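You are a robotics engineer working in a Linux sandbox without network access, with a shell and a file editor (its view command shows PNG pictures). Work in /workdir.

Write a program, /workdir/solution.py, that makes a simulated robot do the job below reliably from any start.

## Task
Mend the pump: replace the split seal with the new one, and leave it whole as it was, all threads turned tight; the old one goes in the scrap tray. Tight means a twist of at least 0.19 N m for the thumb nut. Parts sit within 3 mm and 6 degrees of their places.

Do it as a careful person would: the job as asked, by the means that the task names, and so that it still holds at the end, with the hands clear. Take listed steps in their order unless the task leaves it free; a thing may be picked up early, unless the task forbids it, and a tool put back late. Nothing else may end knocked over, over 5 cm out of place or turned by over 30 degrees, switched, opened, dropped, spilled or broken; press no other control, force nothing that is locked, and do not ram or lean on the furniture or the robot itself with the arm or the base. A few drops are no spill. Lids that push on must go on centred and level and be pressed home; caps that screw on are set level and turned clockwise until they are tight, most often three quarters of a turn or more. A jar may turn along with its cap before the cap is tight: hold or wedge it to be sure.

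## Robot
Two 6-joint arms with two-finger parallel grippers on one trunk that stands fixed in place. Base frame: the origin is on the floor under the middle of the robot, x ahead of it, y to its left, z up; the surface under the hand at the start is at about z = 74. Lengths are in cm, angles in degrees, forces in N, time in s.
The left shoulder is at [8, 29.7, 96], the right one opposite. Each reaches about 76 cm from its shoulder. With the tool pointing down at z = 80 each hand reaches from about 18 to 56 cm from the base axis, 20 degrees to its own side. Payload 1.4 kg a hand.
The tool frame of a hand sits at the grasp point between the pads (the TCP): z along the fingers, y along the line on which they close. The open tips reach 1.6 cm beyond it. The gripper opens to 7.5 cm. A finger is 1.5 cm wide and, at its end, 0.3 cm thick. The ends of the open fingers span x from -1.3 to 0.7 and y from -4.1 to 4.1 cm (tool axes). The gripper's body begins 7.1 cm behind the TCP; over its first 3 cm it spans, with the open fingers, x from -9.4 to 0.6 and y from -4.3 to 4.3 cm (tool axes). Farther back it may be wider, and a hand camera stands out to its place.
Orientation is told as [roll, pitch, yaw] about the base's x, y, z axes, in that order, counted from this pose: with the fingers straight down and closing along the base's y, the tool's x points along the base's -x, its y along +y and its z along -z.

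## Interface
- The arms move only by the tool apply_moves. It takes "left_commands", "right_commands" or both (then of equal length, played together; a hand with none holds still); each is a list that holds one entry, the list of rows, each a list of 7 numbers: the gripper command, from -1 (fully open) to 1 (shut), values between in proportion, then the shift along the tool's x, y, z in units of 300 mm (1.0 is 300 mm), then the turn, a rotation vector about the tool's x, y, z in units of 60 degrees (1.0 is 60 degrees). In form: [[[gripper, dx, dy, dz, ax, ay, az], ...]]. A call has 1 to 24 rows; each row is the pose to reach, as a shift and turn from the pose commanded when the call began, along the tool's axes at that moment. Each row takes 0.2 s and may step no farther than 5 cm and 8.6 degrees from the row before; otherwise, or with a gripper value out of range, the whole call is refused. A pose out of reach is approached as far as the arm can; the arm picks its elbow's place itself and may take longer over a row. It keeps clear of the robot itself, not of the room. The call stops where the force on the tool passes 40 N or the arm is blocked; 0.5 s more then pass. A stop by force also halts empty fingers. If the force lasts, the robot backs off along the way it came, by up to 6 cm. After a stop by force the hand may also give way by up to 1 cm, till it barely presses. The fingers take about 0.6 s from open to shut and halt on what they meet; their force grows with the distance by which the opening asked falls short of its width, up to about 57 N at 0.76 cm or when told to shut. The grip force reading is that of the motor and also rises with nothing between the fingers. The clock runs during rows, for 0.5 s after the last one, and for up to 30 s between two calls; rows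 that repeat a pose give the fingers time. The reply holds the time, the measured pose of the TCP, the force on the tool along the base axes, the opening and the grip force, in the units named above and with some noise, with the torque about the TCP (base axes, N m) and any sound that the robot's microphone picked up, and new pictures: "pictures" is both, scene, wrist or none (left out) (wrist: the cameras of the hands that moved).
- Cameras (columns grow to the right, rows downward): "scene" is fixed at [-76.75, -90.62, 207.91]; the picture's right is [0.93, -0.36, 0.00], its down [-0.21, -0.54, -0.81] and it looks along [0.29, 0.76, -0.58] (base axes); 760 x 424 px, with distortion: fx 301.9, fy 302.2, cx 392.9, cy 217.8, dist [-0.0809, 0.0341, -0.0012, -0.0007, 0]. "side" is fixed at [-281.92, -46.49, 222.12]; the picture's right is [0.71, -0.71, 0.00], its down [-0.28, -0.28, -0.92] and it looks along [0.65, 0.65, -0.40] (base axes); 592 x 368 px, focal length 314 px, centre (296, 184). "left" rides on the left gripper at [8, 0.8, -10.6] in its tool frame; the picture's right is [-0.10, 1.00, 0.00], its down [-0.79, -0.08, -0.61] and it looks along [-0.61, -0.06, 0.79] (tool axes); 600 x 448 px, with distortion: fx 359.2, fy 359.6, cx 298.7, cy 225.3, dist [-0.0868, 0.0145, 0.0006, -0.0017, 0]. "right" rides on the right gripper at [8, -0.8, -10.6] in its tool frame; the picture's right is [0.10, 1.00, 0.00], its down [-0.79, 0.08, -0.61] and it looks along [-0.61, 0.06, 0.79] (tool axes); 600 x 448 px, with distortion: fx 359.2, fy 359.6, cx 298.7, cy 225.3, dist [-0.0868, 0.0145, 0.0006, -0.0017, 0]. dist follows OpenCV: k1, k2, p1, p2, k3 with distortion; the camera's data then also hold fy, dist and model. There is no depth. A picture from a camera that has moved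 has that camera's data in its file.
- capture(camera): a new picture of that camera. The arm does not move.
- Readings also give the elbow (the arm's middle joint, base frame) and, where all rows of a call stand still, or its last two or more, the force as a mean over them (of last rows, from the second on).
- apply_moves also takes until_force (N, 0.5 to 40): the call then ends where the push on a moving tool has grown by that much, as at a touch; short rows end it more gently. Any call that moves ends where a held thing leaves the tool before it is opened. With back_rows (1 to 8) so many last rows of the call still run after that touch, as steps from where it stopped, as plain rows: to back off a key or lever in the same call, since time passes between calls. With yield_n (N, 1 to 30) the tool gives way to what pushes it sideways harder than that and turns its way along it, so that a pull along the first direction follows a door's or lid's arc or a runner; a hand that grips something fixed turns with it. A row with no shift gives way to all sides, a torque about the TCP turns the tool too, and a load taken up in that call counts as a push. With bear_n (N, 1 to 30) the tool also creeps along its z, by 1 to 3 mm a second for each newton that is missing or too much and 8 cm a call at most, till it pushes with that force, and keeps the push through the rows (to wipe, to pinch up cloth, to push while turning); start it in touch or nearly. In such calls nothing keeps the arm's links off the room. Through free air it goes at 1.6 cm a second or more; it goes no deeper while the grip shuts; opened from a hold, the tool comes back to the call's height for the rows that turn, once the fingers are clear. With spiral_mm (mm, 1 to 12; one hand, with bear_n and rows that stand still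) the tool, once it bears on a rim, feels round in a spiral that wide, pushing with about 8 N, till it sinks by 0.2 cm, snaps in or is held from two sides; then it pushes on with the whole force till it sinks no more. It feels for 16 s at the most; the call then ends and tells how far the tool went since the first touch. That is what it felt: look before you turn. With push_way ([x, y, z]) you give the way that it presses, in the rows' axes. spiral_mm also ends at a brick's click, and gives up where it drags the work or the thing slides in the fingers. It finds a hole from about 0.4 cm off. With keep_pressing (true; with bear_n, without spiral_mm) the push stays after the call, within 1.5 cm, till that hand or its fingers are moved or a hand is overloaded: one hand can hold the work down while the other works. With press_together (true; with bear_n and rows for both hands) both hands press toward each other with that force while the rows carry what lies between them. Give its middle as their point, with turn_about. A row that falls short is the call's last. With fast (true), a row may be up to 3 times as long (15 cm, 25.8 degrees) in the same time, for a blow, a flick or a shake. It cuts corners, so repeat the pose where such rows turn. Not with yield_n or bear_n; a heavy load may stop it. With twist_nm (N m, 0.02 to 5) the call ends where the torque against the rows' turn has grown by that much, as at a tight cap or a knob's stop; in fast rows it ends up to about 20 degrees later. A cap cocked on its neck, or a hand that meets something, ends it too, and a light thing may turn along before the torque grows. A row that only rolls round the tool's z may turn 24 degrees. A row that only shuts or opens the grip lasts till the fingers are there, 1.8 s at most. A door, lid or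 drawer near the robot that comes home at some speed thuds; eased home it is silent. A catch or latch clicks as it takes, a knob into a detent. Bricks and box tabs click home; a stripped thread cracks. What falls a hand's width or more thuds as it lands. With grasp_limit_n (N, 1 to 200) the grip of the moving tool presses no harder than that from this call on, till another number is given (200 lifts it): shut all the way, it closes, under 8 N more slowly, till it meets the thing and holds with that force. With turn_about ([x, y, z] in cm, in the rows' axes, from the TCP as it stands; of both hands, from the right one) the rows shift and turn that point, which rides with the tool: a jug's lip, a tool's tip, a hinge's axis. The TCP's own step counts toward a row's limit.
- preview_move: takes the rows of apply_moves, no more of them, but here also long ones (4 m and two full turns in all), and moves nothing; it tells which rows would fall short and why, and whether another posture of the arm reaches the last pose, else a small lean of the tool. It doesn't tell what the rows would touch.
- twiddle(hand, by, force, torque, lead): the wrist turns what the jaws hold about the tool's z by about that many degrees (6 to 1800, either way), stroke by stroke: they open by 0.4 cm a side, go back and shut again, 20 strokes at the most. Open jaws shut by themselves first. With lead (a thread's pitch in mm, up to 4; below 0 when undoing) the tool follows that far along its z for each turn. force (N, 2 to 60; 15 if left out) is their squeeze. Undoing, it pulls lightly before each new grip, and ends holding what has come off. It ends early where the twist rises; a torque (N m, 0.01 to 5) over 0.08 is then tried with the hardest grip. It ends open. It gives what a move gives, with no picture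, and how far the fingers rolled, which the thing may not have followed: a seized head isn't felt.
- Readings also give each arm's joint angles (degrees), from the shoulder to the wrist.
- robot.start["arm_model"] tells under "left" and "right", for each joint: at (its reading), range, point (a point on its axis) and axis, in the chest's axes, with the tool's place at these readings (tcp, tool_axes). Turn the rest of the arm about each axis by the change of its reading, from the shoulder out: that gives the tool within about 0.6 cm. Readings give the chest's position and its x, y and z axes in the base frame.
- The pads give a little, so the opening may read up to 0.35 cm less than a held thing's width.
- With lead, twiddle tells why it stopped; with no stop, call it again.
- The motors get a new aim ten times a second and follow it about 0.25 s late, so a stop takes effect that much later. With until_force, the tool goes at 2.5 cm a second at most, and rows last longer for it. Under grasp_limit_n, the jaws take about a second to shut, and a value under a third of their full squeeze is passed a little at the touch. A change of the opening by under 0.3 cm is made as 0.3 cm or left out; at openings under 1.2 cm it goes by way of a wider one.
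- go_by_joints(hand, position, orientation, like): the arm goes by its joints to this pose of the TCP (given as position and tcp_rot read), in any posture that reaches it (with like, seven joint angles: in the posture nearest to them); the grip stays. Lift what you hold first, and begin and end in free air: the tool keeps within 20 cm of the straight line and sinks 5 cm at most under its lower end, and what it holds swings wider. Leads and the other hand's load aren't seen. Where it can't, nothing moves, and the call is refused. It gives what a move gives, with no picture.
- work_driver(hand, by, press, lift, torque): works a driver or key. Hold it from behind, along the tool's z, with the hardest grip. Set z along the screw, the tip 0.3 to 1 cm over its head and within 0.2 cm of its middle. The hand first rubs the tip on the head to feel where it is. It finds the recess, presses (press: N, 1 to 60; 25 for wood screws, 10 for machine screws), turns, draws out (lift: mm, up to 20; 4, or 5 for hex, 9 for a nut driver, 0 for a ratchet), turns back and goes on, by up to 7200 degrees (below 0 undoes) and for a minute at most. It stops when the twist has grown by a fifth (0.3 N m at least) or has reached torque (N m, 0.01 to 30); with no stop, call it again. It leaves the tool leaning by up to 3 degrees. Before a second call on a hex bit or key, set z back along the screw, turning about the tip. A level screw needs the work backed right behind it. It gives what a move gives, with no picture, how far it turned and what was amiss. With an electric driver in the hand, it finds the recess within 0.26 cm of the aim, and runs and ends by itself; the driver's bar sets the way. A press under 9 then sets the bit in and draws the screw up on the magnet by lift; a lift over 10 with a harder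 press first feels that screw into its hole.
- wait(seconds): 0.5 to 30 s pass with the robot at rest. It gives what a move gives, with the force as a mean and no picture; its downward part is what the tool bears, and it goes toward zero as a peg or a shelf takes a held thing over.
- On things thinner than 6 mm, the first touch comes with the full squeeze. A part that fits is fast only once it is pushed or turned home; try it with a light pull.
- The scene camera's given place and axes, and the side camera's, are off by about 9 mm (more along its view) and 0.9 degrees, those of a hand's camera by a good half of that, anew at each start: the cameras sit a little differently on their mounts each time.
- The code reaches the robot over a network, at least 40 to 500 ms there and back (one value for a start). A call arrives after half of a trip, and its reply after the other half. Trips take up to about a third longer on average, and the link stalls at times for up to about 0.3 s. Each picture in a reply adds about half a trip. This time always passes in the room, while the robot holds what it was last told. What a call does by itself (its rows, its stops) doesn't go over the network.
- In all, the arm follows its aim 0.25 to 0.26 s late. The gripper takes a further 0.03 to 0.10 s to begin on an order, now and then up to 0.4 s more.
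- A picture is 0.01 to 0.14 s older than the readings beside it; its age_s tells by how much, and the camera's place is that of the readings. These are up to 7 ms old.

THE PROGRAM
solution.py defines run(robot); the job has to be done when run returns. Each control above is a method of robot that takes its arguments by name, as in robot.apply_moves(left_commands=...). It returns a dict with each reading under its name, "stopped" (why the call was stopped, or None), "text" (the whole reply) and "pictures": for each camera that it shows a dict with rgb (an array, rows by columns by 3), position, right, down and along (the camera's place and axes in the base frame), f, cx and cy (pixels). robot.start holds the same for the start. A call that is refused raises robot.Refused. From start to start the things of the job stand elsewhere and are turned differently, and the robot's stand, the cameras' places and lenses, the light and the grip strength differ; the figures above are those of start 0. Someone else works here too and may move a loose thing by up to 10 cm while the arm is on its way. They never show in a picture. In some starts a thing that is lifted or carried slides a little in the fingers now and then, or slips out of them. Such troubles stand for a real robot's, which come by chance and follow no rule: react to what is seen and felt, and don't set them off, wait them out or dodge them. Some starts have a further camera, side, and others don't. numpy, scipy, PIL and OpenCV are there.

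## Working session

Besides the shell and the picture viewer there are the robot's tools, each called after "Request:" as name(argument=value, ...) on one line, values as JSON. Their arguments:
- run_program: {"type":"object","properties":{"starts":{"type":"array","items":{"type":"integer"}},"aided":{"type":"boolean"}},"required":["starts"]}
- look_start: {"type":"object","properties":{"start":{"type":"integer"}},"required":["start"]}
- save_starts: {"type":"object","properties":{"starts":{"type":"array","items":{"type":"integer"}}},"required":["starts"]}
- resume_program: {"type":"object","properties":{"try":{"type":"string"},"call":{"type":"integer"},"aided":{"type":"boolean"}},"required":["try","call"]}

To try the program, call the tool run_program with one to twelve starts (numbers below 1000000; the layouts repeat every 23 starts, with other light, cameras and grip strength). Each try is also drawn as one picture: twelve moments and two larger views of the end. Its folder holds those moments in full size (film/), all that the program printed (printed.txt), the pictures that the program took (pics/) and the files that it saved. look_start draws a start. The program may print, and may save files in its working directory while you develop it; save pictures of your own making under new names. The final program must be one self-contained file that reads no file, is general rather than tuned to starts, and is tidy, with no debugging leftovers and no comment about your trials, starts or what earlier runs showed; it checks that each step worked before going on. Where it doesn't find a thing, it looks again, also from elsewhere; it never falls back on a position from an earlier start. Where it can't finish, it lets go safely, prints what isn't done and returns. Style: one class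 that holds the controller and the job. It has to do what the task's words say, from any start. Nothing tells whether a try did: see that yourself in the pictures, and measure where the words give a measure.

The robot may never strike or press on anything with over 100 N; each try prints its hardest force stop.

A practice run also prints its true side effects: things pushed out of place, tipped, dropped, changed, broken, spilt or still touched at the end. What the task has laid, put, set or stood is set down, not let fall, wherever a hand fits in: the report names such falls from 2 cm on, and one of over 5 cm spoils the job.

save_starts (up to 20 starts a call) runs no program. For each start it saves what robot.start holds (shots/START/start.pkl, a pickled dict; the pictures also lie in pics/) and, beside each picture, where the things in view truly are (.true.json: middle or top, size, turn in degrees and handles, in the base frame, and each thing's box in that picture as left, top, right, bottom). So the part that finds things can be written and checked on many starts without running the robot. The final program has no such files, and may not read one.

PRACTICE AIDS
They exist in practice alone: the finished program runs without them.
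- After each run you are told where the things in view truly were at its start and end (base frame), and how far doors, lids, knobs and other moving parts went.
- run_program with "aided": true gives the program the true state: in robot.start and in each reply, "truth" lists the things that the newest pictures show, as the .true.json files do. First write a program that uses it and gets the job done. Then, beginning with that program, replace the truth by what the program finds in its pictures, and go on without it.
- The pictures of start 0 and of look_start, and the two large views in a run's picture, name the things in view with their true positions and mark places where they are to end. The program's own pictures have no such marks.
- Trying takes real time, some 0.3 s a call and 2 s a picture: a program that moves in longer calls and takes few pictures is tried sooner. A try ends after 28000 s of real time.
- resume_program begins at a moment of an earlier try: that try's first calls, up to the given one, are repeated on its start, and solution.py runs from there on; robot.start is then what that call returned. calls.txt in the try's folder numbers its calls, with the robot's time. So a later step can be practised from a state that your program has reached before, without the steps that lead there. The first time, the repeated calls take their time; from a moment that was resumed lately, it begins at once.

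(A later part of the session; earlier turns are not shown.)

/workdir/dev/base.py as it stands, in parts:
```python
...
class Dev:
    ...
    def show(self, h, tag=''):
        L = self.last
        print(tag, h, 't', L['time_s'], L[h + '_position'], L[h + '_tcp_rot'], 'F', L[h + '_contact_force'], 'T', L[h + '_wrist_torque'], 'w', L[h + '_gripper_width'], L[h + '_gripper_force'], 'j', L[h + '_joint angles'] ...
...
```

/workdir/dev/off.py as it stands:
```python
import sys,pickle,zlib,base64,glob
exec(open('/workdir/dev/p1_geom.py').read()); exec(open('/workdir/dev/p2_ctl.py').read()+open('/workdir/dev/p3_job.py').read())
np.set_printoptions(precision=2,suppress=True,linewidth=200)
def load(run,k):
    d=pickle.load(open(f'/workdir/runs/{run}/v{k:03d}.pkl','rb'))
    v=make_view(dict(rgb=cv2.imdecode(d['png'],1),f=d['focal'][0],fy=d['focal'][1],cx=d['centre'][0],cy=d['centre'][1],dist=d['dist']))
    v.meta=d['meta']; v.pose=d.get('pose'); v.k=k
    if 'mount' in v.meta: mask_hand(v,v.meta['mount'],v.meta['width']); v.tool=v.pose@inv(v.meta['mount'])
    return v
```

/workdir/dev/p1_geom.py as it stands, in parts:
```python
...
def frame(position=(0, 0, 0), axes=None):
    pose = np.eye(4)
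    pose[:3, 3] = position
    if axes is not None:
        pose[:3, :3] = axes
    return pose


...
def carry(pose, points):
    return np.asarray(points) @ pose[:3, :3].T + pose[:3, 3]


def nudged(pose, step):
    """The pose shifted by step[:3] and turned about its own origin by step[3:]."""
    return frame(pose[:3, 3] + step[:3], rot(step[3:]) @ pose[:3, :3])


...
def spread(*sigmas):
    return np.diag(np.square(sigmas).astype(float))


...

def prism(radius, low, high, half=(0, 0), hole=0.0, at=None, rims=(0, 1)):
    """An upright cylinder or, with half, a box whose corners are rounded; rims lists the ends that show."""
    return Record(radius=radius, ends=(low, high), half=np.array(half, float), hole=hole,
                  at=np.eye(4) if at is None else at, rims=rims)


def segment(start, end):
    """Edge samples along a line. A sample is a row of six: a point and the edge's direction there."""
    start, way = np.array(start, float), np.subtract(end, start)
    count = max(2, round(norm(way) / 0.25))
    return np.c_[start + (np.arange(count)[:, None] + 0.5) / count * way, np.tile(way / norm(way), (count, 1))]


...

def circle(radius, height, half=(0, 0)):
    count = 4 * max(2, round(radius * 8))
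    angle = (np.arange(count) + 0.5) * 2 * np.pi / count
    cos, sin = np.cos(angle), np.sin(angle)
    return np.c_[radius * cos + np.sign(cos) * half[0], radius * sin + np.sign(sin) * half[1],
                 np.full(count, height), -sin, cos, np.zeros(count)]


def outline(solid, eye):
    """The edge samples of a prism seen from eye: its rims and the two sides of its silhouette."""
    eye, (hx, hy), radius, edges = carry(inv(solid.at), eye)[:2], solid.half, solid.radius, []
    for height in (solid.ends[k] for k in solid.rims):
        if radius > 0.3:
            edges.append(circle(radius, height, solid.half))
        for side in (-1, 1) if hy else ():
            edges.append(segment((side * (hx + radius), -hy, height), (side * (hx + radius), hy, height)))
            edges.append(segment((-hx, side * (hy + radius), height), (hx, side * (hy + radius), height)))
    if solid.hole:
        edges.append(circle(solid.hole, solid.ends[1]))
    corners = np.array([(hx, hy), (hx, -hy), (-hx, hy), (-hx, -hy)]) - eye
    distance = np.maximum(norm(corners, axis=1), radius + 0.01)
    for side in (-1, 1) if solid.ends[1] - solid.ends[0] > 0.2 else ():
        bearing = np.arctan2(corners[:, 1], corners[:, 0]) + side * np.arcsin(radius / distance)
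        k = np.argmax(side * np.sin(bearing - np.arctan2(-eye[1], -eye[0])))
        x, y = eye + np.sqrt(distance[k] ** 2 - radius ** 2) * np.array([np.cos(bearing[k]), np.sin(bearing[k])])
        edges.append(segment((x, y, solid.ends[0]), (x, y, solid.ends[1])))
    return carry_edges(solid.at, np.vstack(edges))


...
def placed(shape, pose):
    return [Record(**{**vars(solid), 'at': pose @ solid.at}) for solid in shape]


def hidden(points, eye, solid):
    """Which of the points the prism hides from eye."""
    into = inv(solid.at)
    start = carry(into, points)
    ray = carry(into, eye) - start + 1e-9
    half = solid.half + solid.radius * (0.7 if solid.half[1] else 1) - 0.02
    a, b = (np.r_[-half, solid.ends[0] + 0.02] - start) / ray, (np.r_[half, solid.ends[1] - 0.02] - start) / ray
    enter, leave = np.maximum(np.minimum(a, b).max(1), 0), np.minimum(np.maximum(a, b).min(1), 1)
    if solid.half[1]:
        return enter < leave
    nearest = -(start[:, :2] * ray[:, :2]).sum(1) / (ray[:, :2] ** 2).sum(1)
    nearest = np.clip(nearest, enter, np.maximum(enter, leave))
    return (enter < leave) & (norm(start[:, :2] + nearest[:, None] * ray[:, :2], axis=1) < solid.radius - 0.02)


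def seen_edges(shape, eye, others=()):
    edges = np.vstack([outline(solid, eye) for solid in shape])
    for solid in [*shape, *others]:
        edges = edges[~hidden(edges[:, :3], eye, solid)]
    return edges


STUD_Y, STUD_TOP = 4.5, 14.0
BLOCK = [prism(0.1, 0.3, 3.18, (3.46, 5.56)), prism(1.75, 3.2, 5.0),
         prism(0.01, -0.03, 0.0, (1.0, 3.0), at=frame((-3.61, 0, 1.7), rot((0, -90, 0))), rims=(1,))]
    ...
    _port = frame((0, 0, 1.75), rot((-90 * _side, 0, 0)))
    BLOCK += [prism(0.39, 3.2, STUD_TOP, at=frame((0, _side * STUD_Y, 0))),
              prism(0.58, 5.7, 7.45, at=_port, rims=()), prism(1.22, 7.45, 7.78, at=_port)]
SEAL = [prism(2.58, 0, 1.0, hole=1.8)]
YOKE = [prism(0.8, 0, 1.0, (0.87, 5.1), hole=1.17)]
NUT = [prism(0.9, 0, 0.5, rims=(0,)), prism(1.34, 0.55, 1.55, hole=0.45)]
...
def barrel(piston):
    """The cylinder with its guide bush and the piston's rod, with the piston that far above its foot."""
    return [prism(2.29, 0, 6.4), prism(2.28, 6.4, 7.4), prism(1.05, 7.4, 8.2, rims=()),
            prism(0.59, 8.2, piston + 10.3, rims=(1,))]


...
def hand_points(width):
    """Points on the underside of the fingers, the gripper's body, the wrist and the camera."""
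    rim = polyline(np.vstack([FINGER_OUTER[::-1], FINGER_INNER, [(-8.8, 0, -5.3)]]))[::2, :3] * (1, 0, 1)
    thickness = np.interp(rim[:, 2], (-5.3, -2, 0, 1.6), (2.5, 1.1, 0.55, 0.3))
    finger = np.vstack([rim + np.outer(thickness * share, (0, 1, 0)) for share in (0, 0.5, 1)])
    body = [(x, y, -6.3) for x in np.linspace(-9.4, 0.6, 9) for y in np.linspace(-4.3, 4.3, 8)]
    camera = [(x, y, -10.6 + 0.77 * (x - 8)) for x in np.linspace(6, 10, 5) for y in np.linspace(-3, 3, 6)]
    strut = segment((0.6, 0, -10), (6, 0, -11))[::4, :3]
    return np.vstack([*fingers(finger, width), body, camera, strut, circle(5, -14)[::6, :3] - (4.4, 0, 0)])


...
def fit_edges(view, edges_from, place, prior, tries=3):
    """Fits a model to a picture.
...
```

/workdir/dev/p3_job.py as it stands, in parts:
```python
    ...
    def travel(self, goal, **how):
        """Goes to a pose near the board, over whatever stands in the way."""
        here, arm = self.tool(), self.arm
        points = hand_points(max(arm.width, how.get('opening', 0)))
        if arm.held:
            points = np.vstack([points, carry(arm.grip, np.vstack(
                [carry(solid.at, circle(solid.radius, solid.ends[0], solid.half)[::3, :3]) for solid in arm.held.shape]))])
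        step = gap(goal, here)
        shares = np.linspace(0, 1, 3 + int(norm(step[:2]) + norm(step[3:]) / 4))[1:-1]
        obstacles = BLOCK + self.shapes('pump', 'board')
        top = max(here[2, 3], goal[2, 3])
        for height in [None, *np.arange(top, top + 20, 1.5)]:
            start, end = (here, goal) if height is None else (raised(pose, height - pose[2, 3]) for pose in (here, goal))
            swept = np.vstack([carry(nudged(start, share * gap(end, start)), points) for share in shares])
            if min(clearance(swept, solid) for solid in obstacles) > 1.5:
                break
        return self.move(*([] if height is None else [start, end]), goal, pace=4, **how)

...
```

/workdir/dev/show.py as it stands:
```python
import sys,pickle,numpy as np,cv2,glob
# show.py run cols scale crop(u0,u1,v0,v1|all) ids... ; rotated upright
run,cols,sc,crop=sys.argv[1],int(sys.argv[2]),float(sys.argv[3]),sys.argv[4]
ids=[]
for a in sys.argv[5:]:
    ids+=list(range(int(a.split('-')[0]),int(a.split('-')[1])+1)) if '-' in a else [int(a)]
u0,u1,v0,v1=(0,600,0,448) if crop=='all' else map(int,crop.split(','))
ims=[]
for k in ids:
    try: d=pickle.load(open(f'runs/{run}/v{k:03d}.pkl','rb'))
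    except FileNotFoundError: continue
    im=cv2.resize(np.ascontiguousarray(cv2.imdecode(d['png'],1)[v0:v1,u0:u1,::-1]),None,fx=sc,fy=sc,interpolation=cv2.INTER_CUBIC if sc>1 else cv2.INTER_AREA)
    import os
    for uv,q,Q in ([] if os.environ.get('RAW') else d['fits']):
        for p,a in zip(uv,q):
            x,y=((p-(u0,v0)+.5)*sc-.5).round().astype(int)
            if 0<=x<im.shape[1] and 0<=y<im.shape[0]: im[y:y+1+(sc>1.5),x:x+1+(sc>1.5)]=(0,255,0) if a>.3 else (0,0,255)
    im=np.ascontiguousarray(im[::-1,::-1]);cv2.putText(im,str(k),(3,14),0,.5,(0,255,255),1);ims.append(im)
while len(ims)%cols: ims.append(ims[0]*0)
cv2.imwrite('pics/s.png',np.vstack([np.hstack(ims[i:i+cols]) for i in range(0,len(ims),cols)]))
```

Request:
resume_program(try="018_start0", call=139, aided=true)

```text
start 0: the program ran to its end; ended at 363 s after 104 calls; force stops 0; side effects: pmp seal is still touched; picture: runs/019_start0/film.png
truly, at the start (base frame, cm): new seal middle [52.9, 2.8, 75.3], turned 132.0 degrees; pump cylinder middle [49.0, 16.0, 82.2], turned -90.0 degrees; pump piston middle [49.0, 16.0, 85.0], turned -90.0 degrees; stroke spacer middle [49.0, 16.0, 82.2], turned -90.0 degrees; guide bush middle [49.0, 16.0, 86.0], turned -90.0 degrees; pump yoke middle [49.0, 16.0, 86.9], turned -90.0 degrees; thumb nut middle [49.0, 20.5, 88.2], turned -90.0 degrees; split seal middle [49.0, 16.0, 78.5], turned -90.0 degrees; scrap tray top [58.0, -10.5, 75.2], turned -90.0 degrees; orange cloth middle [44.4, -32.3, 76.5], its own corners [[53.0, -29.8, 74.5], [51.2, -36.8, 74.5], [47.8, -36.5, 75.0], [38.3, -24.0, 74.5]], 26% lying open; cloth tray middle [46.0, -32.5, 75.2], turned -90.0 degrees; scrap tray middle [58.0, -10.5, 76.2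], turned -90.0 degrees; valve block middle [49.0, 16.0, 81.8], turned -90.0 degrees; service board middle [49.0, 16.0, 74.4], turned -90.0 degrees
truly, at the end (base frame, cm): new seal middle [49.2, 16.1, 81.4], turned 72.0 degrees; pump cylinder middle [40.7, 29.0, 78.0], turned -90.0 degrees; guide bush middle [40.8, 29.0, 81.8], turned -90.0 degrees; pump yoke middle [49.8, 32.9, 75.3], turned -90.0 degrees; split seal middle [39.0, 5.7, 75.3], turned -30.0 degrees; scrap tray top [58.0, -10.5, 75.2], turned -90.0 degrees; valve block middle [48.7, 16.1, 81.8], turned -90.0 degrees; service board middle [49.0, 16.0, 74.4], turned -90.0 degrees; pump leaflet middle [76.4, 16.3, 87.3], turned -90.0 degrees; orange cloth middle [44.4, -32.3, 76.5], its own corners [[53.0, -29.8, 74.5], [51.2, -36.8, 74.5], [47.8, -36.5, 75.0], [38.3, -24.0, 74.5]], 26% lying open; scrap tray middle [58.0, -10.5, 76.2], turned -90.0 degrees; cloth tray middle [46.0, -32.5, 75.2], turned -90.0 degrees; pink mailer front wall middle [45.0, 23.7, 50.1], turned to 0.0 degrees (shut 90.0, open 0.0)
truly, parts that move: pink mailer front wall turns from 90 (shut) to 0 (open) degrees: 0 at the start, 0 to 0 on the way, 0 at the end
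.82] F [2.0, 0.2, -1.0] w 4.87 v68
    line [ 0.12  0.    0.    0.75 -1.29 -5.83] F [2.6, 0.2, -1.1] w 4.87 v69
    line [-0.12  0.05  0.    0.74 -1.93 -5.97] F [5.1, -1.2, 0.6] w 4.87 v70
    line [ 0.15  0.07  0.    0.66 -1.4  -6.39] F [2.4, 0.1, -0.2] w 4.87 v71
    line [-0.07  0.05  0.    0.69 -1.8  -6.45] F [6.0, -1.8, -0.7] w 4.87 v72
    line [ 0.01  0.03  0.    0.57 -1.78 -6.66] F [0.6, 0.0, -1.4] w 4.87 v73
    down [-0.08  0.06  5.02 -1.61 -0.96] F [-1.7, 0.9, -0.1] w 4.87 v74
     truth seal [0.  0.2 5.3] y71 t3
    down [-0.07  0.05  5.02 -1.89 -1.21] F [0.1, -0.3, 3.8] w 4.87 v75
     truth seal [0.  0.2 5.3] y71 t3
offset (0.15, 0)
    line [ 0.32 -0.01  0.    0.62 -3.38 -0.72] F [-1.0, 0.5, -1.9] w 4.87 v77
    line [ 0.05 -0.02  0.    0.58 -3.84 -0.84] F [-0.4, 0.3, 0.1] w 4.87 v78
    line [-0.01  0.08  0.    0.6  -3.63 -0.6 ] F [0.9, 0.1, -0.2] w 4.87 v79
    line [ 0.06 -0.09  0.    0.5  -3.65 -1.21] F [2.7, -1.2, -0.4] w 4.87 v80
    line [ 0.    0.09  0.    0.44 -3.8  -0.85] F [2.5, -0.2, -0.8] w 4.87 v81
    line [ 0.03  0.04  0.    0.39 -3.8  -1.85] F [4.2, -1.0, 0.3] w 4.87 v82
    down [ 0.21  0.01  5.18 -1.2  -3.13] F [-1.3, 1.4, 1.0] w 4.87 v83
     truth seal [0.3 0.1 5.5] y72 t1
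    down [ 0.01  0.06  4.85  2.01 -0.53] F [-3.6, 0.8, 1.6] w 4.87 v84
     truth seal [0.1 0.1 5.3] y72 t3
offset (0, -0.2)
    line [ 0.02 -0.13  0.    0.62 -0.59 -3.54] F [2.2, 0.0, -1.4] w 4.87 v86
    line [-0.05  0.07  0.    0.58 -0.81 -3.31] F [1.1, 0.2, -0.1] w 4.87 v87
    line [ 0.03 -0.05  0.    0.49 -0.64 -3.74] F [2.1, -1.1, 0.0] w 4.87 v88
    line [-0.    0.1   0.    0.46 -1.02 -3.52] F [0.2, -0.3, -0.6] w 4.87 v89
    line [ 0.   -0.08  0.    0.42 -0.95 -4.2 ] F [-0.1, -0.4, 0.0] w 4.87 v90
    line [-0.03  0.05  0.    0.44 -1.07 -3.95] F [-0.2, 1.1, -0.6] w 4.87 v91
    down [ 0.06 -0.06  4.99 -0.42 -5.31] F [-1.0, 0.1, 1.2] w 4.87 v92
     truth seal [0.1 0.  5.4] y73 t2
    down [ 0.01 -0.03  4.94  0.11 -2.67] F [-1.4, 0.3, 1.6] w 4.87 v93
     truth seal [0.1 0.  5.3] y73 t3
offset (0, 0.2)
    line [-0.    0.26  0.    0.43 -1.85 -2.75] F [2.2, -0.9, -2.7] w 4.87 v95
    line [-0.04  0.06  0.    0.39 -2.15 -3.83] F [1.1, -1.3, -0.9] w 4.87 v96
    line [ 0.    0.02  0.    0.37 -2.13 -4.05] F [2.8, -1.0, -0.2] w 4.87 v97
    down [ 0.04  0.1   5.11 -1.01 -0.08] F [-1.6, 1.0, 2.1] w 4.87 v98
     truth seal [0.1 0.2 5.4] y72 t1
    down [-0.02  0.07  5.05 -0.8  -0.08] F [-1.0, 0.8, 3.2] w 4.87 v99
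     truth seal [0.  0.1 5.3] y72 t1
```

```bash
cd /workdir; head -48 runs/019_start0/printed.txt | cut -c1-130; python3 dev/show.py 019_start0 4 1.7 170,430,90,300 51 55 56 73 74 75 91 93
```

```text
  v48 new seal q 0.72 n 186 at [  4.04 -13.26   0.01] step [-0.34  0.33  0.32  0.19  0.    0.01]
  v49 new seal q 0.73 n 186 at [  4.11 -13.18   0.11] step [ 0.06  0.09  0.11  0.05 -0.19  0.02]
  v50 new seal q 0.70 n 186 at [  4.03 -13.26  -0.02] step [-0.08 -0.08 -0.13 -0.    0.02 -0.  ]
    grip [4.87 1.  ] F [-2.9, 1.5, 1.0] w 4.87 v50
picked [  4.04 -13.14   1.86] yaw -30.1 tilt 20.0 roll 0.0 w 4.87 1.0 F [-2.9, 1.5, 1.0] T [-0.01, -0.03, 0.01] sl [-0.02  0.14 -0
[ 0.59 -0.    1.78]
  v51 new seal q 0.63 n 156 at [  4.06 -13.17   0.09] step [-0.03  0.03  0.05 -0.6  -0.39 -0.05]
[0.62 0.01 1.72]
     truth seal [  4.2 -13.2   0.5] y132 t0
  v52 new seal q 0.62 n 159 at [  3.73 -13.08   2.15] step [-0.01  0.01  0.01  0.02  0.07 -0.12]
     truth seal [  4.  -13.    2.5] y132 t1
[0.63 0.01 1.71]
  v53 new seal q 0.53 n 156 at [-0.15 -0.11 15.46] step [-0.   -0.05 -0.04 -0.17 -0.06 -0.05]
     truth seal [ 0.  -0.3 15.8] y72 t0
[0.59 0.01 1.77]
  v54 new seal q 0.58 n 130 at [-0.13 -0.27  9.01] step [-0.   -0.08  0.02  2.61  0.27  0.05]
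     truth seal [-0.1 -0.3  9.4] y72 t1
[0.51 0.01 1.77]
== checkpoint over call 154 t 305.5
offset (0, 0)
    line [ 0.26  0.07  0.    0.67  0.02 -0.7 ] F [1.6, -1.0, 1.2] w 4.87 v55
    line [-0.05  0.07  0.    0.66 -0.41 -0.8 ] F [1.8, -1.8, -0.1] w 4.87 v56
    line [ 0.02  0.07  0.    0.57 -0.55 -1.3 ] F [3.1, -0.9, -0.5] w 4.87 v57
    line [ 0.04 -0.    0.    0.4  -0.82 -1.8 ] F [3.0, 0.2, -0.2] w 4.87 v58
    down [ 0.06 -0.07  5.29 -0.76 -1.77] F [-1.3, 0.3, 1.4] w 4.87 v59
     truth seal [0.1 0.1 5.6] y72 t2
    down [-0.06 -0.05  4.97 -0.34 -1.61] F [-0.7, 2.1, 3.2] w 4.87 v60
     truth seal [0.  0.1 5.3] y72 t1
offset (0, -0.1)
    line [ 0.08 -0.05  0.    0.77 -1.24 -1.46] F [6.0, -1.1, -2.2] w 4.87 v62
    line [-0.16  0.17  0.    0.75 -1.32 -0.82] F [2.3, -1.0, -0.4] w 4.87 v63
    line [-0.01  0.    0.    0.67 -1.23 -1.65] F [-3.0, 0.8, 0.5] w 4.87 v64
    down [-0.01 -0.14  5.01  0.19 -5.14] F [-2.3, 2.0, 0.7] w 4.87 v65
     truth seal [0.1 0.  5.3] y72 t2
    down [-0.01 -0.17  5.01  0.28 -5.15] F [0.7, 0.6, 2.6] w 4.87 v66
     truth seal [0.1 0.  5.3] y72 t2
offset (0, 0.1)
    line [ 0.02  0.3   0.    0.98 -1.36 -4.82] F [2.0, 0.2, -1.0] w 4.87 v68
    line [ 0.12  0.    0.    0.75 -1.29 -5.83] F [2.6, 0.2, -1.1] w 4.87 v69
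    line [-0.12  0.05  0.    0.74 -1.93 -5.97] F [5.1, -1.2, 0.6] w 4.87 v70
    line [ 0.15  0.07  0.    0.66 -1.4  -6.39] F [2.4, 0.1, -0.2] w 4.87 v71
    line [-0.07  0.05  0.    0.69 -1.8  -6.45] F [6.0, -1.8, -0.7] w 4.87 v72
    line [ 0.01  0.03  0.    0.57 -1.78 -6.66] F [0.6, 0.0, -1.4] w 4.87 v73
    down [-0.08  0.06  5.02 -1.61 -0.96] F [-1.7, 0.9, -0.1] w 4.87 v74
     truth seal [0.  0.2 5.3] y71 t3
    down [-0.07  0.05  5.02 -1.89 -1.21] F [0.1, -0.3, 3.8] w 4.87 v75
     truth seal [0.  0.2 5.3] y71 t3
offset (0.15, 0)
```

View /workdir/pics/s.png

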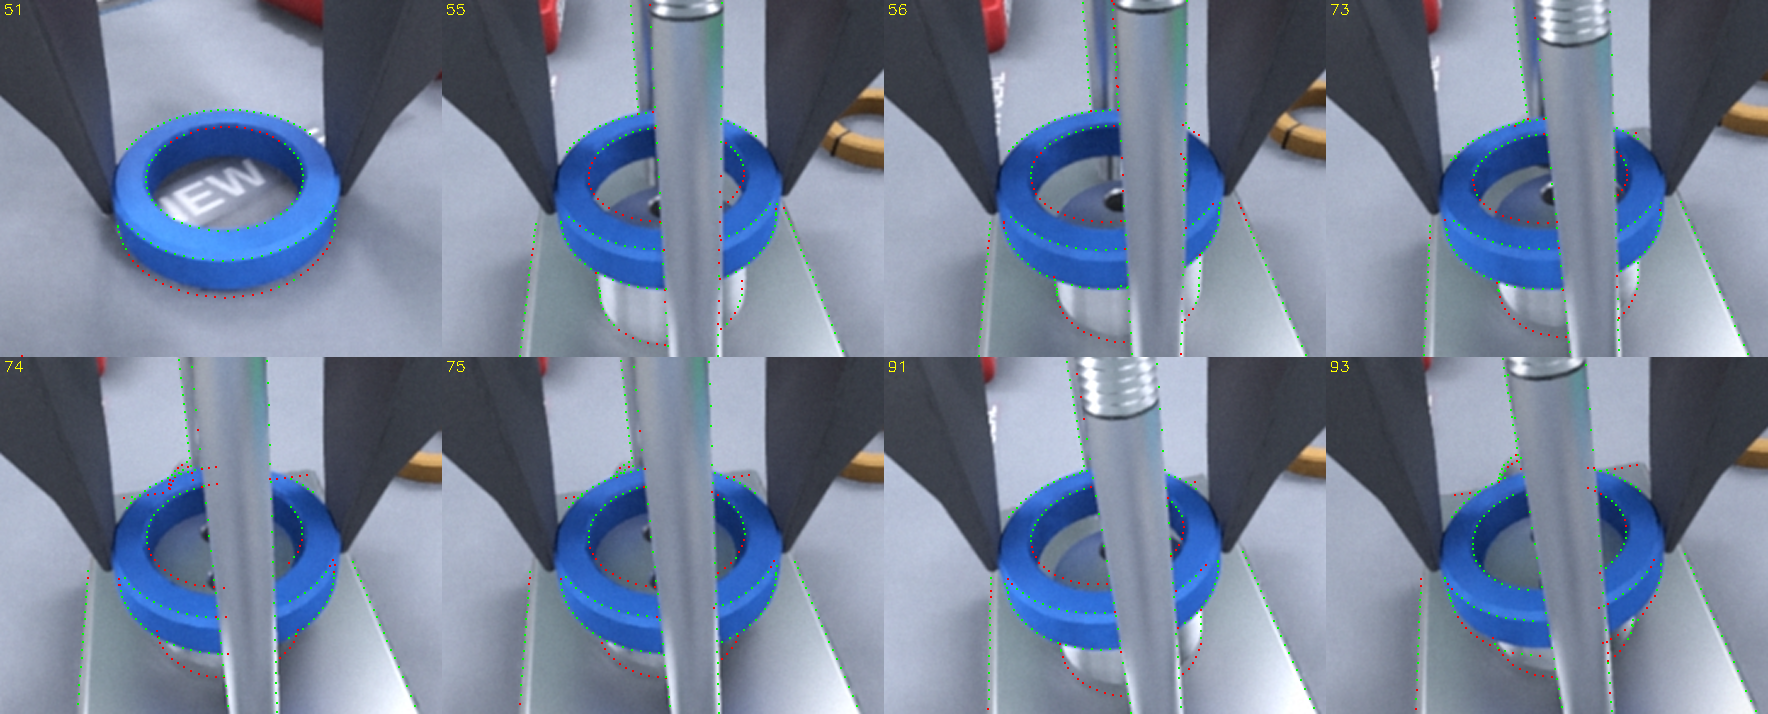

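```bash
cd /workdir; python3 dev/show.py 015_start0 3 2.4 180,430,20,290 23 24 25; cp pics/s.png pics/s1.png; python3 dev/show.py 015_start0 3 2.2 170,440,0,300 11 30 32; python3 -c "
import cv2,numpy as np
a=cv2.imread('/workdir/pics/s1.png');b=cv2.imread('/workdir/pics/s.png');w=min(a.shape[1],b.shape[1]);cv2.imwrite('/workdir/pics/s.png',np.vstack([a[:,:w],b[:,:w]]))"
```

```text
(no output)
```

View /workdir/pics/s.png

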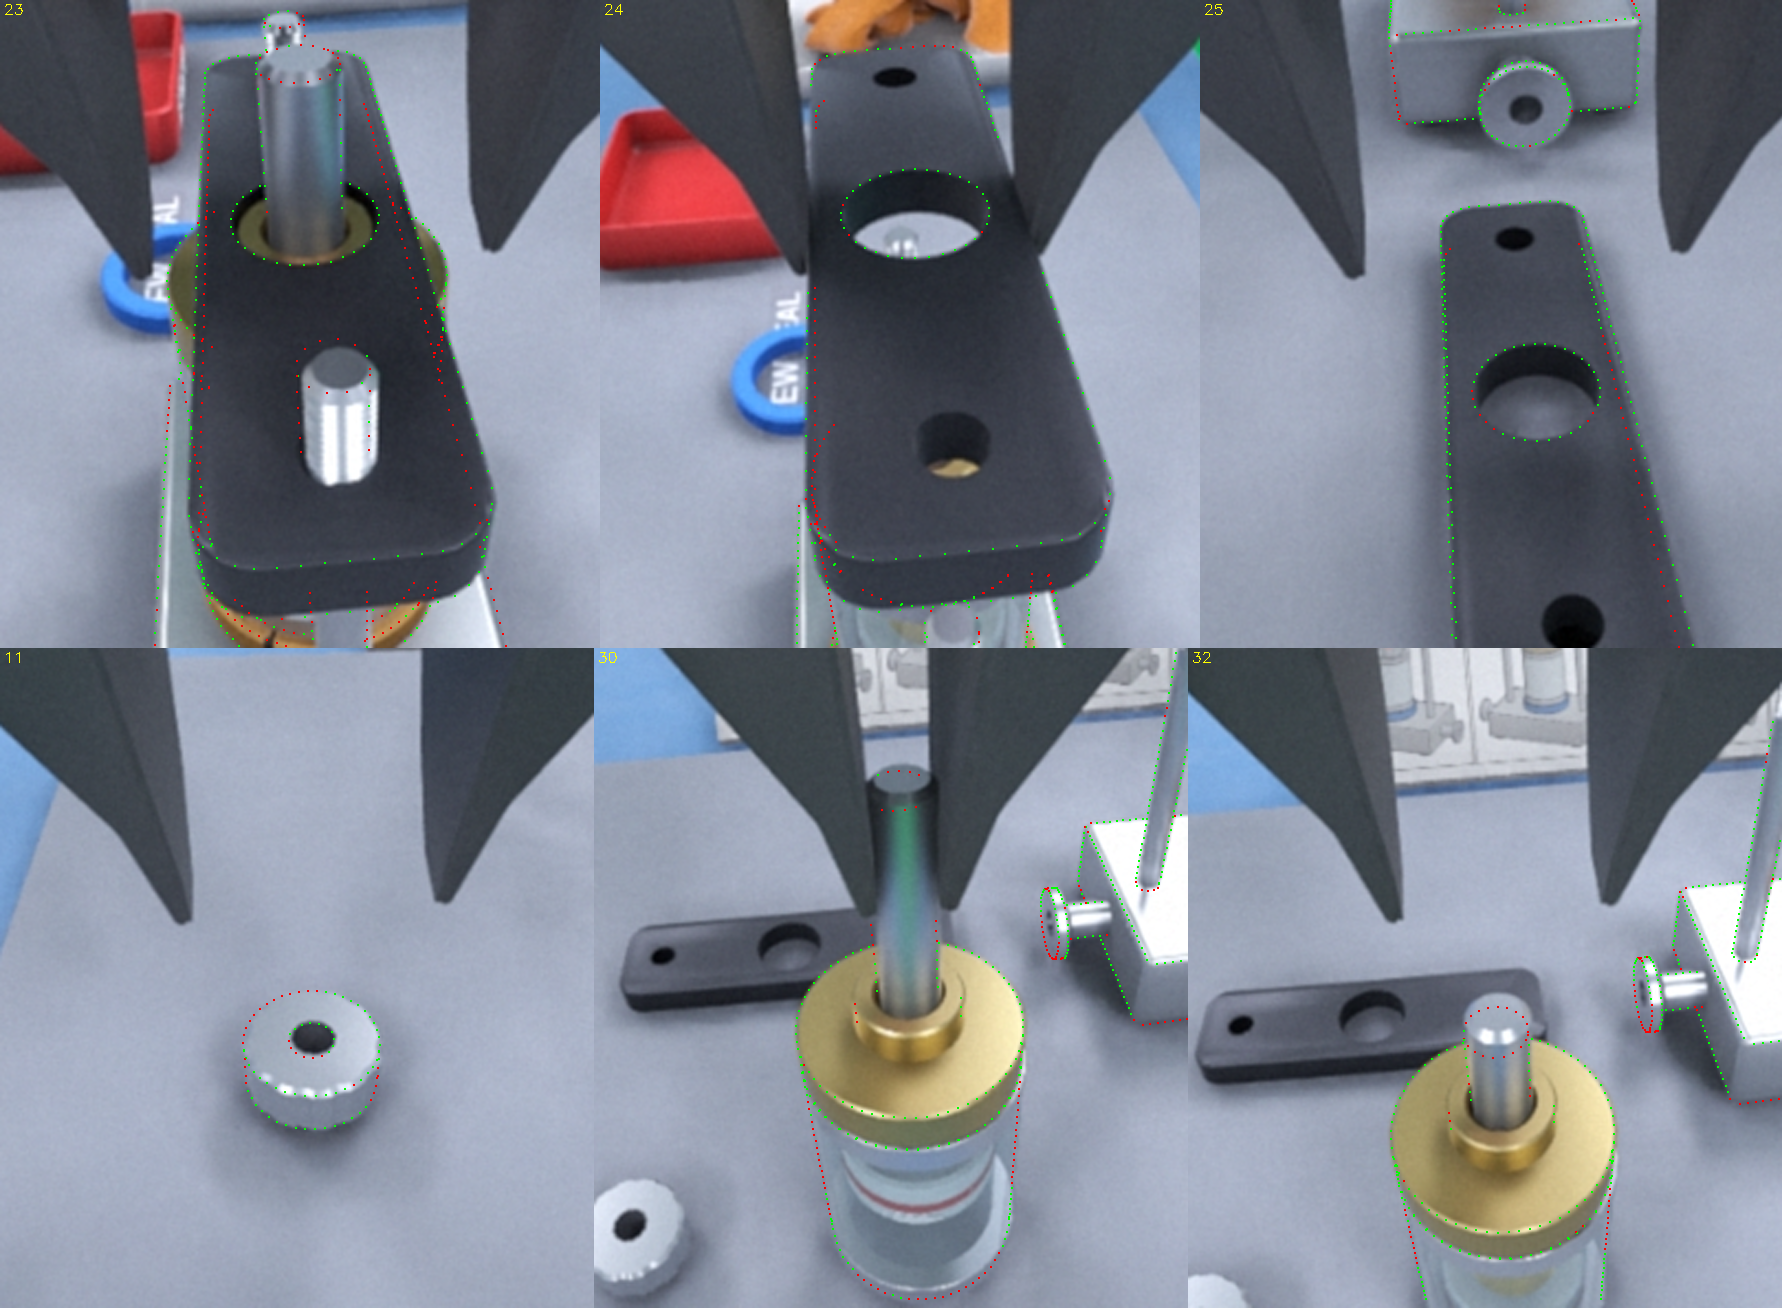

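```bash
cd /workdir; python3 - <<'E'
s=open('dev/p1_geom.py').read()
a=s.index('def prism('); b=s.index('def segment(')
s=s[:a]+'''def prism(radius, low, high, half=(0, 0), hole=0.0, at=None, rims=(0, 1), bevel=0.0):
    """An upright cylinder or, with half, a box whose corners are rounded; rims lists the ends that show."""
    return Record(radius=radius, ends=(low, high), half=np.array(half, float), hole=hole,
                  at=np.eye(4) if at is None else at, rims=rims, bevel=bevel)


'''+s[b:]
a=s.index('def circle('); b=s.index("    corners = np.array([(hx, hy)")
s=s[:a]+'''def contour(radius, height, half=(0, 0)):
    """Edge samples anticlockwise round a circle or a rounded box."""
    count = 4 * max(2, round(radius * 8))
    angle = (np.arange(count) + 0.5) * 2 * np.pi / count
    (hx, hy), cos, sin = half, np.cos(angle), np.sin(angle)
    edges = [np.c_[radius * cos + np.sign(cos) * hx, radius * sin + np.sign(sin) * hy,
                   np.full(count, height), -sin, cos, np.zeros(count)][:count if radius > 0.3 else 0]]
    for side in (-1, 1) if hy else ():
        x, y = side * (hx + radius), side * (hy + radius)
        edges += [segment((x, -side * hy, height), (x, side * hy, height)),
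                  segment((side * hx, y, height), (-side * hx, y, height))]
    return np.vstack(edges)


def silhouette(edges, solid, eye, facing):
    """Moves the samples of a contour to where a bevelled wall stands out; it faces outward (1) or inward (-1)."""
    (low, high), bevel = solid.ends, solid.bevel
    normals, toward = facing * np.c_[edges[:, 4], -edges[:, 3]], eye - edges[:, :3]
    corner = np.digitize(np.degrees(np.arctan2(toward[:, 2], (toward[:, :2] * normals).sum(1))), (45, 90, 135))
    places = edges[:, :2] - normals * np.array([bevel, 0, 0, bevel])[corner, None]
    edges = np.c_[places, np.array([low, low + bevel, high - bevel, high])[corner], edges[:, 3:]]
    return edges[np.isin(corner // 2, solid.rims)]


def outline(solid, eye):
    """The edge samples of a prism seen from eye: its rims and the two sides of its silhouette."""
    eye, (hx, hy), radius, top = carry(inv(solid.at), eye), solid.half, solid.radius, solid.ends[1]
    if solid.bevel:
        edges = [silhouette(contour(radius, top, solid.half), solid, eye, 1),
                 silhouette(contour(solid.hole, top), solid, eye, -1)]
    else:
        edges = [contour(radius, solid.ends[k], solid.half) for k in solid.rims] + [contour(solid.hole, top)]
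    eye = eye[:2]
'''+s[b:]
s=s.replace("edges.append(segment((x, y, solid.ends[0]), (x, y, solid.ends[1])))","edges.append(segment((x, y, solid.ends[0] + solid.bevel), (x, y, top - solid.bevel)))")
a=s.index("    if solid.half[1]:\n        return enter < leave"); b=s.index("def seen_edges")
s=s[:a]+'''
    def off_axis(share):
        return norm(start[:, :2] + share[:, None] * ray[:, :2], axis=1)

    blocked = (enter < leave) & (np.maximum(off_axis(enter), off_axis(leave)) > solid.hole + solid.bevel + 0.02)
    if solid.half[1]:
        return blocked
    nearest = -(start[:, :2] * ray[:, :2]).sum(1) / (ray[:, :2] ** 2).sum(1)
    return blocked & (off_axis(np.clip(nearest, enter, np.maximum(enter, leave))) < solid.radius - solid.bevel - 0.02)


'''+s[b:]
s=s.replace("circle(5, -14)","contour(5, -14)")
s=s.replace("prism(1.75, 3.2, 5.0),","prism(1.75, 3.2, 5.0, rims=(1,), bevel=0.15),")
s=s.replace("prism(0.39, 3.2, STUD_TOP, at=frame((0, _side * STUD_Y, 0)))","prism(0.39, 3.2, STUD_TOP, at=frame((0, _side * STUD_Y, 0)), bevel=0.13)")
s=s.replace("SEAL = [prism(2.58, 0, 1.0, hole=1.8)]","SEAL = [prism(2.6, 0, 1.0, hole=1.8, bevel=0.15)]")
s=s.replace("YOKE = [prism(0.8, 0, 1.0, (0.87, 5.1), hole=1.17)]","YOKE = [prism(0.8, 0, 1.0, (0.9, 5.1), bevel=0.08), prism(1.17, 0.99, 1.0, rims=(1,)),\n        *(prism(0.47, 0.99, 1.0, at=frame((0, y, 0)), rims=(1,)) for y in (-STUD_Y, STUD_Y))]")
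s=s.replace("prism(0.59, 8.2, piston + 10.3, rims=(1,))","prism(0.6, 8.2, piston + 10.4, rims=(1,), bevel=0.2)")
open('dev/p1_geom.py','w').write(s)
s=open('dev/p3_job.py').read()
s=s.replace("circle(solid.radius","contour(solid.radius")
open('dev/p3_job.py','w').write(s)
E
cat > dev/an7.py <<'E'
exec(open('dev/off.py').read())
import itertools
def fit(v,shape,pose,others=(),sig=(.15,.15,.15,1.5,1.5,1.5)):
    o=placed(others,inv(pose))
    f=fit_edges(v,lambda e:seen_edges(shape,e,o),lambda s:inv(v.pose)@nudged(pose,s),spread(*sig),tries=1); return f.quality,nudged(pose,f.step)[:3,3],f.step[3:],f.count
print('ring')
V=[(load('019_start0',k),frame((4.05,-13.2,0))) for k in (48,49,50)]+[(load('018_start0',47),frame((-9.77,-10.48,0)))]
for r,h,b in itertools.product((2.6,),(1.77,1.8,1.85),(.1,.15,.2)):
    R=[fit(v,[prism(r,0,1,hole=h,bevel=b)],p) for v,p in V]; print(r,h,b,np.mean([x[0] for x in R]).round(3),np.array([x[1][2] for x in R]),R[2][1],R[2][3])
print('yoke')
V=[(load('015_start0',24),frame((0,0,17))),(load('015_start0',25),frame((.77,16.97,0)))]
for c,b,h1,h2 in [(.8,.08,1.17,.47),(.8,.05,1.17,.47),(.8,.12,1.17,.47),(.7,.08,1.17,.47),(.9,.08,1.17,.47),(.8,.08,1.2,.47),(.8,.08,1.14,.47),(.8,.08,1.17,.43),(.8,.08,1.17,.5)]:
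    Y=[prism(c,0,1,(1.7-c,5.9-c),bevel=b),prism(h1,.99,1,rims=(1,)),*(prism(h2,.99,1,at=frame((0,y,0)),rims=(1,)) for y in(-4.5,4.5))]
    R=[fit(v,Y,p) for v,p in V]; print(c,b,h1,h2,np.array([x[0] for x in R])*10,R[0][1],R[1][1])
print('nut')
V=[(load('015_start0',11),frame((-8.7,26.8,-.1))),(load('015_start0',20),frame((-8.9,20.7,-.1))),(load('015_start3',12),frame((-8.85,26.4,-.1)))]+[(load(r,k),frame((0,y,12.6))) for r,k,y in (('015_start0',3,4.5),('015_start0',4,4.5),('015_start0',5,4.5),('015_start0',13,-4.5),('015_start3',4,4.5),('015_start3',5,4.5))]
for r,lo,hi,h,b in [(1.34,.55,1.55,.45,0),(1.34,.55,1.55,.41,0),(1.35,.5,1.6,.41,.1),(1.35,.5,1.6,.41,.15),(1.35,.5,1.6,.41,.2),(1.35,.4,1.6,.41,.15),(1.35,.6,1.6,.41,.15),(1.35,.5,1.6,.39,.15),(1.35,.5,1.6,.43,.15),(1.32,.5,1.6,.41,.15)]:
    N=[prism(.9,0,.5,rims=(0,)),prism(r,lo,hi,bevel=b),prism(h,1.59,1.6,rims=(1,))]
    R=[fit(v,N,p,sig=(.2,.2,.2,.5,.5,1)) for v,p in V]; print(r,lo,hi,h,b,np.mean([x[0] for x in R]).round(3),np.array([x[1][2] for x in R]))
E
python3 dev/an7.py
```

```text
ring
2.6 1.77 0.1 0.791 [ 0.02  0.12  0.01 -0.  ] [  4.1  -13.3    0.01] 142
2.6 1.77 0.15 0.801 [0.11 0.2  0.08 0.1 ] [  4.03 -13.25   0.08] 144
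2.6 1.77 0.2 0.651 [0.15 0.22 0.09 0.15] [  4.02 -13.25   0.09] 144
2.6 1.8 0.1 0.834 [0.03 0.13 0.02 0.01] [  4.09 -13.29   0.02] 142
2.6 1.8 0.15 0.748 [0.11 0.2  0.08 0.11] [  4.03 -13.25   0.08] 144
2.6 1.8 0.2 0.594 [0.13 0.22 0.08 0.12] [  4.04 -13.26   0.08] 144
2.6 1.85 0.1 0.772 [0.05 0.15 0.03 0.02] [  4.07 -13.28   0.03] 147
2.6 1.85 0.15 0.591 [0.1  0.18 0.09 0.12] [  4.03 -13.26   0.09] 148
2.6 1.85 0.2 0.532 [0.13 0.21 0.09 0.11] [  4.03 -13.25   0.09] 148
yoke
0.8 0.08 1.17 0.47 [7.76 7.88] [-0.01 -0.07 17.05] [ 0.74 16.82 -0.09]
0.8 0.05 1.17 0.47 [7.7  7.88] [-0.01 -0.1  17.03] [ 0.74 16.81 -0.11]
0.8 0.12 1.17 0.47 [7.61 7.79] [-0.01 -0.04 17.08] [ 0.74 16.84 -0.06]
0.7 0.08 1.17 0.47 [7.39 7.88] [-0.01 -0.1  17.03] [ 0.74 16.81 -0.11]
0.9 0.08 1.17 0.47 [7.47 7.79] [-0.01 -0.04 17.07] [ 0.74 16.81 -0.1 ]
0.8 0.08 1.2 0.47 [7.41 7.34] [-0.01 -0.07 17.05] [ 0.74 16.81 -0.1 ]
0.8 0.08 1.14 0.47 [7.61 7.98] [-0.01 -0.07 17.05] [ 0.74 16.83 -0.08]
0.8 0.08 1.17 0.43 [7.92 8.22] [-0.01 -0.07 17.06] [ 0.74 16.84 -0.07]
0.8 0.08 1.17 0.5 [7.24 7.3 ] [-0.01 -0.07 17.05] [ 0.74 16.84 -0.08]
nut
1.34 0.55 1.55 0.45 0 0.581 [-0.21 -0.26 -0.31 12.46 12.48 12.4  12.49 12.47 12.46]
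1.34 0.55 1.55 0.41 0 0.585 [-0.18 -0.23 -0.29 12.5  12.5  12.43 12.52 12.49 12.48]
1.35 0.5 1.6 0.41 0.1 0.621 [-0.13 -0.14 -0.21 12.56 12.61 12.53 12.63 12.6  12.59]
1.35 0.5 1.6 0.41 0.15 0.583 [-0.01 -0.03 -0.11 12.67 12.72 12.67 12.73 12.72 12.73]
1.35 0.5 1.6 0.41 0.2 0.5 [ 0.04  0.03 -0.06 12.7  12.72 12.77 12.76 12.68 12.79]
1.35 0.4 1.6 0.41 0.15 0.612 [-0.14 -0.15 -0.22 12.55 12.62 12.55 12.65 12.63 12.6 ]
1.35 0.6 1.6 0.41 0.15 0.491 [ 0.06  0.03 -0.1  12.76 12.76 12.79 12.76 12.73 12.82]
1.35 0.5 1.6 0.39 0.15 0.581 [ 0.   -0.02 -0.09 12.69 12.74 12.69 12.75 12.74 12.75]
1.35 0.5 1.6 0.43 0.15 0.568 [-0.03 -0.05 -0.13 12.65 12.7  12.65 12.71 12.71 12.72]
1.32 0.5 1.6 0.41 0.15 0.553 [ 0.08  0.04 -0.06 12.77 12.82 12.77 12.83 12.79 12.82]
```

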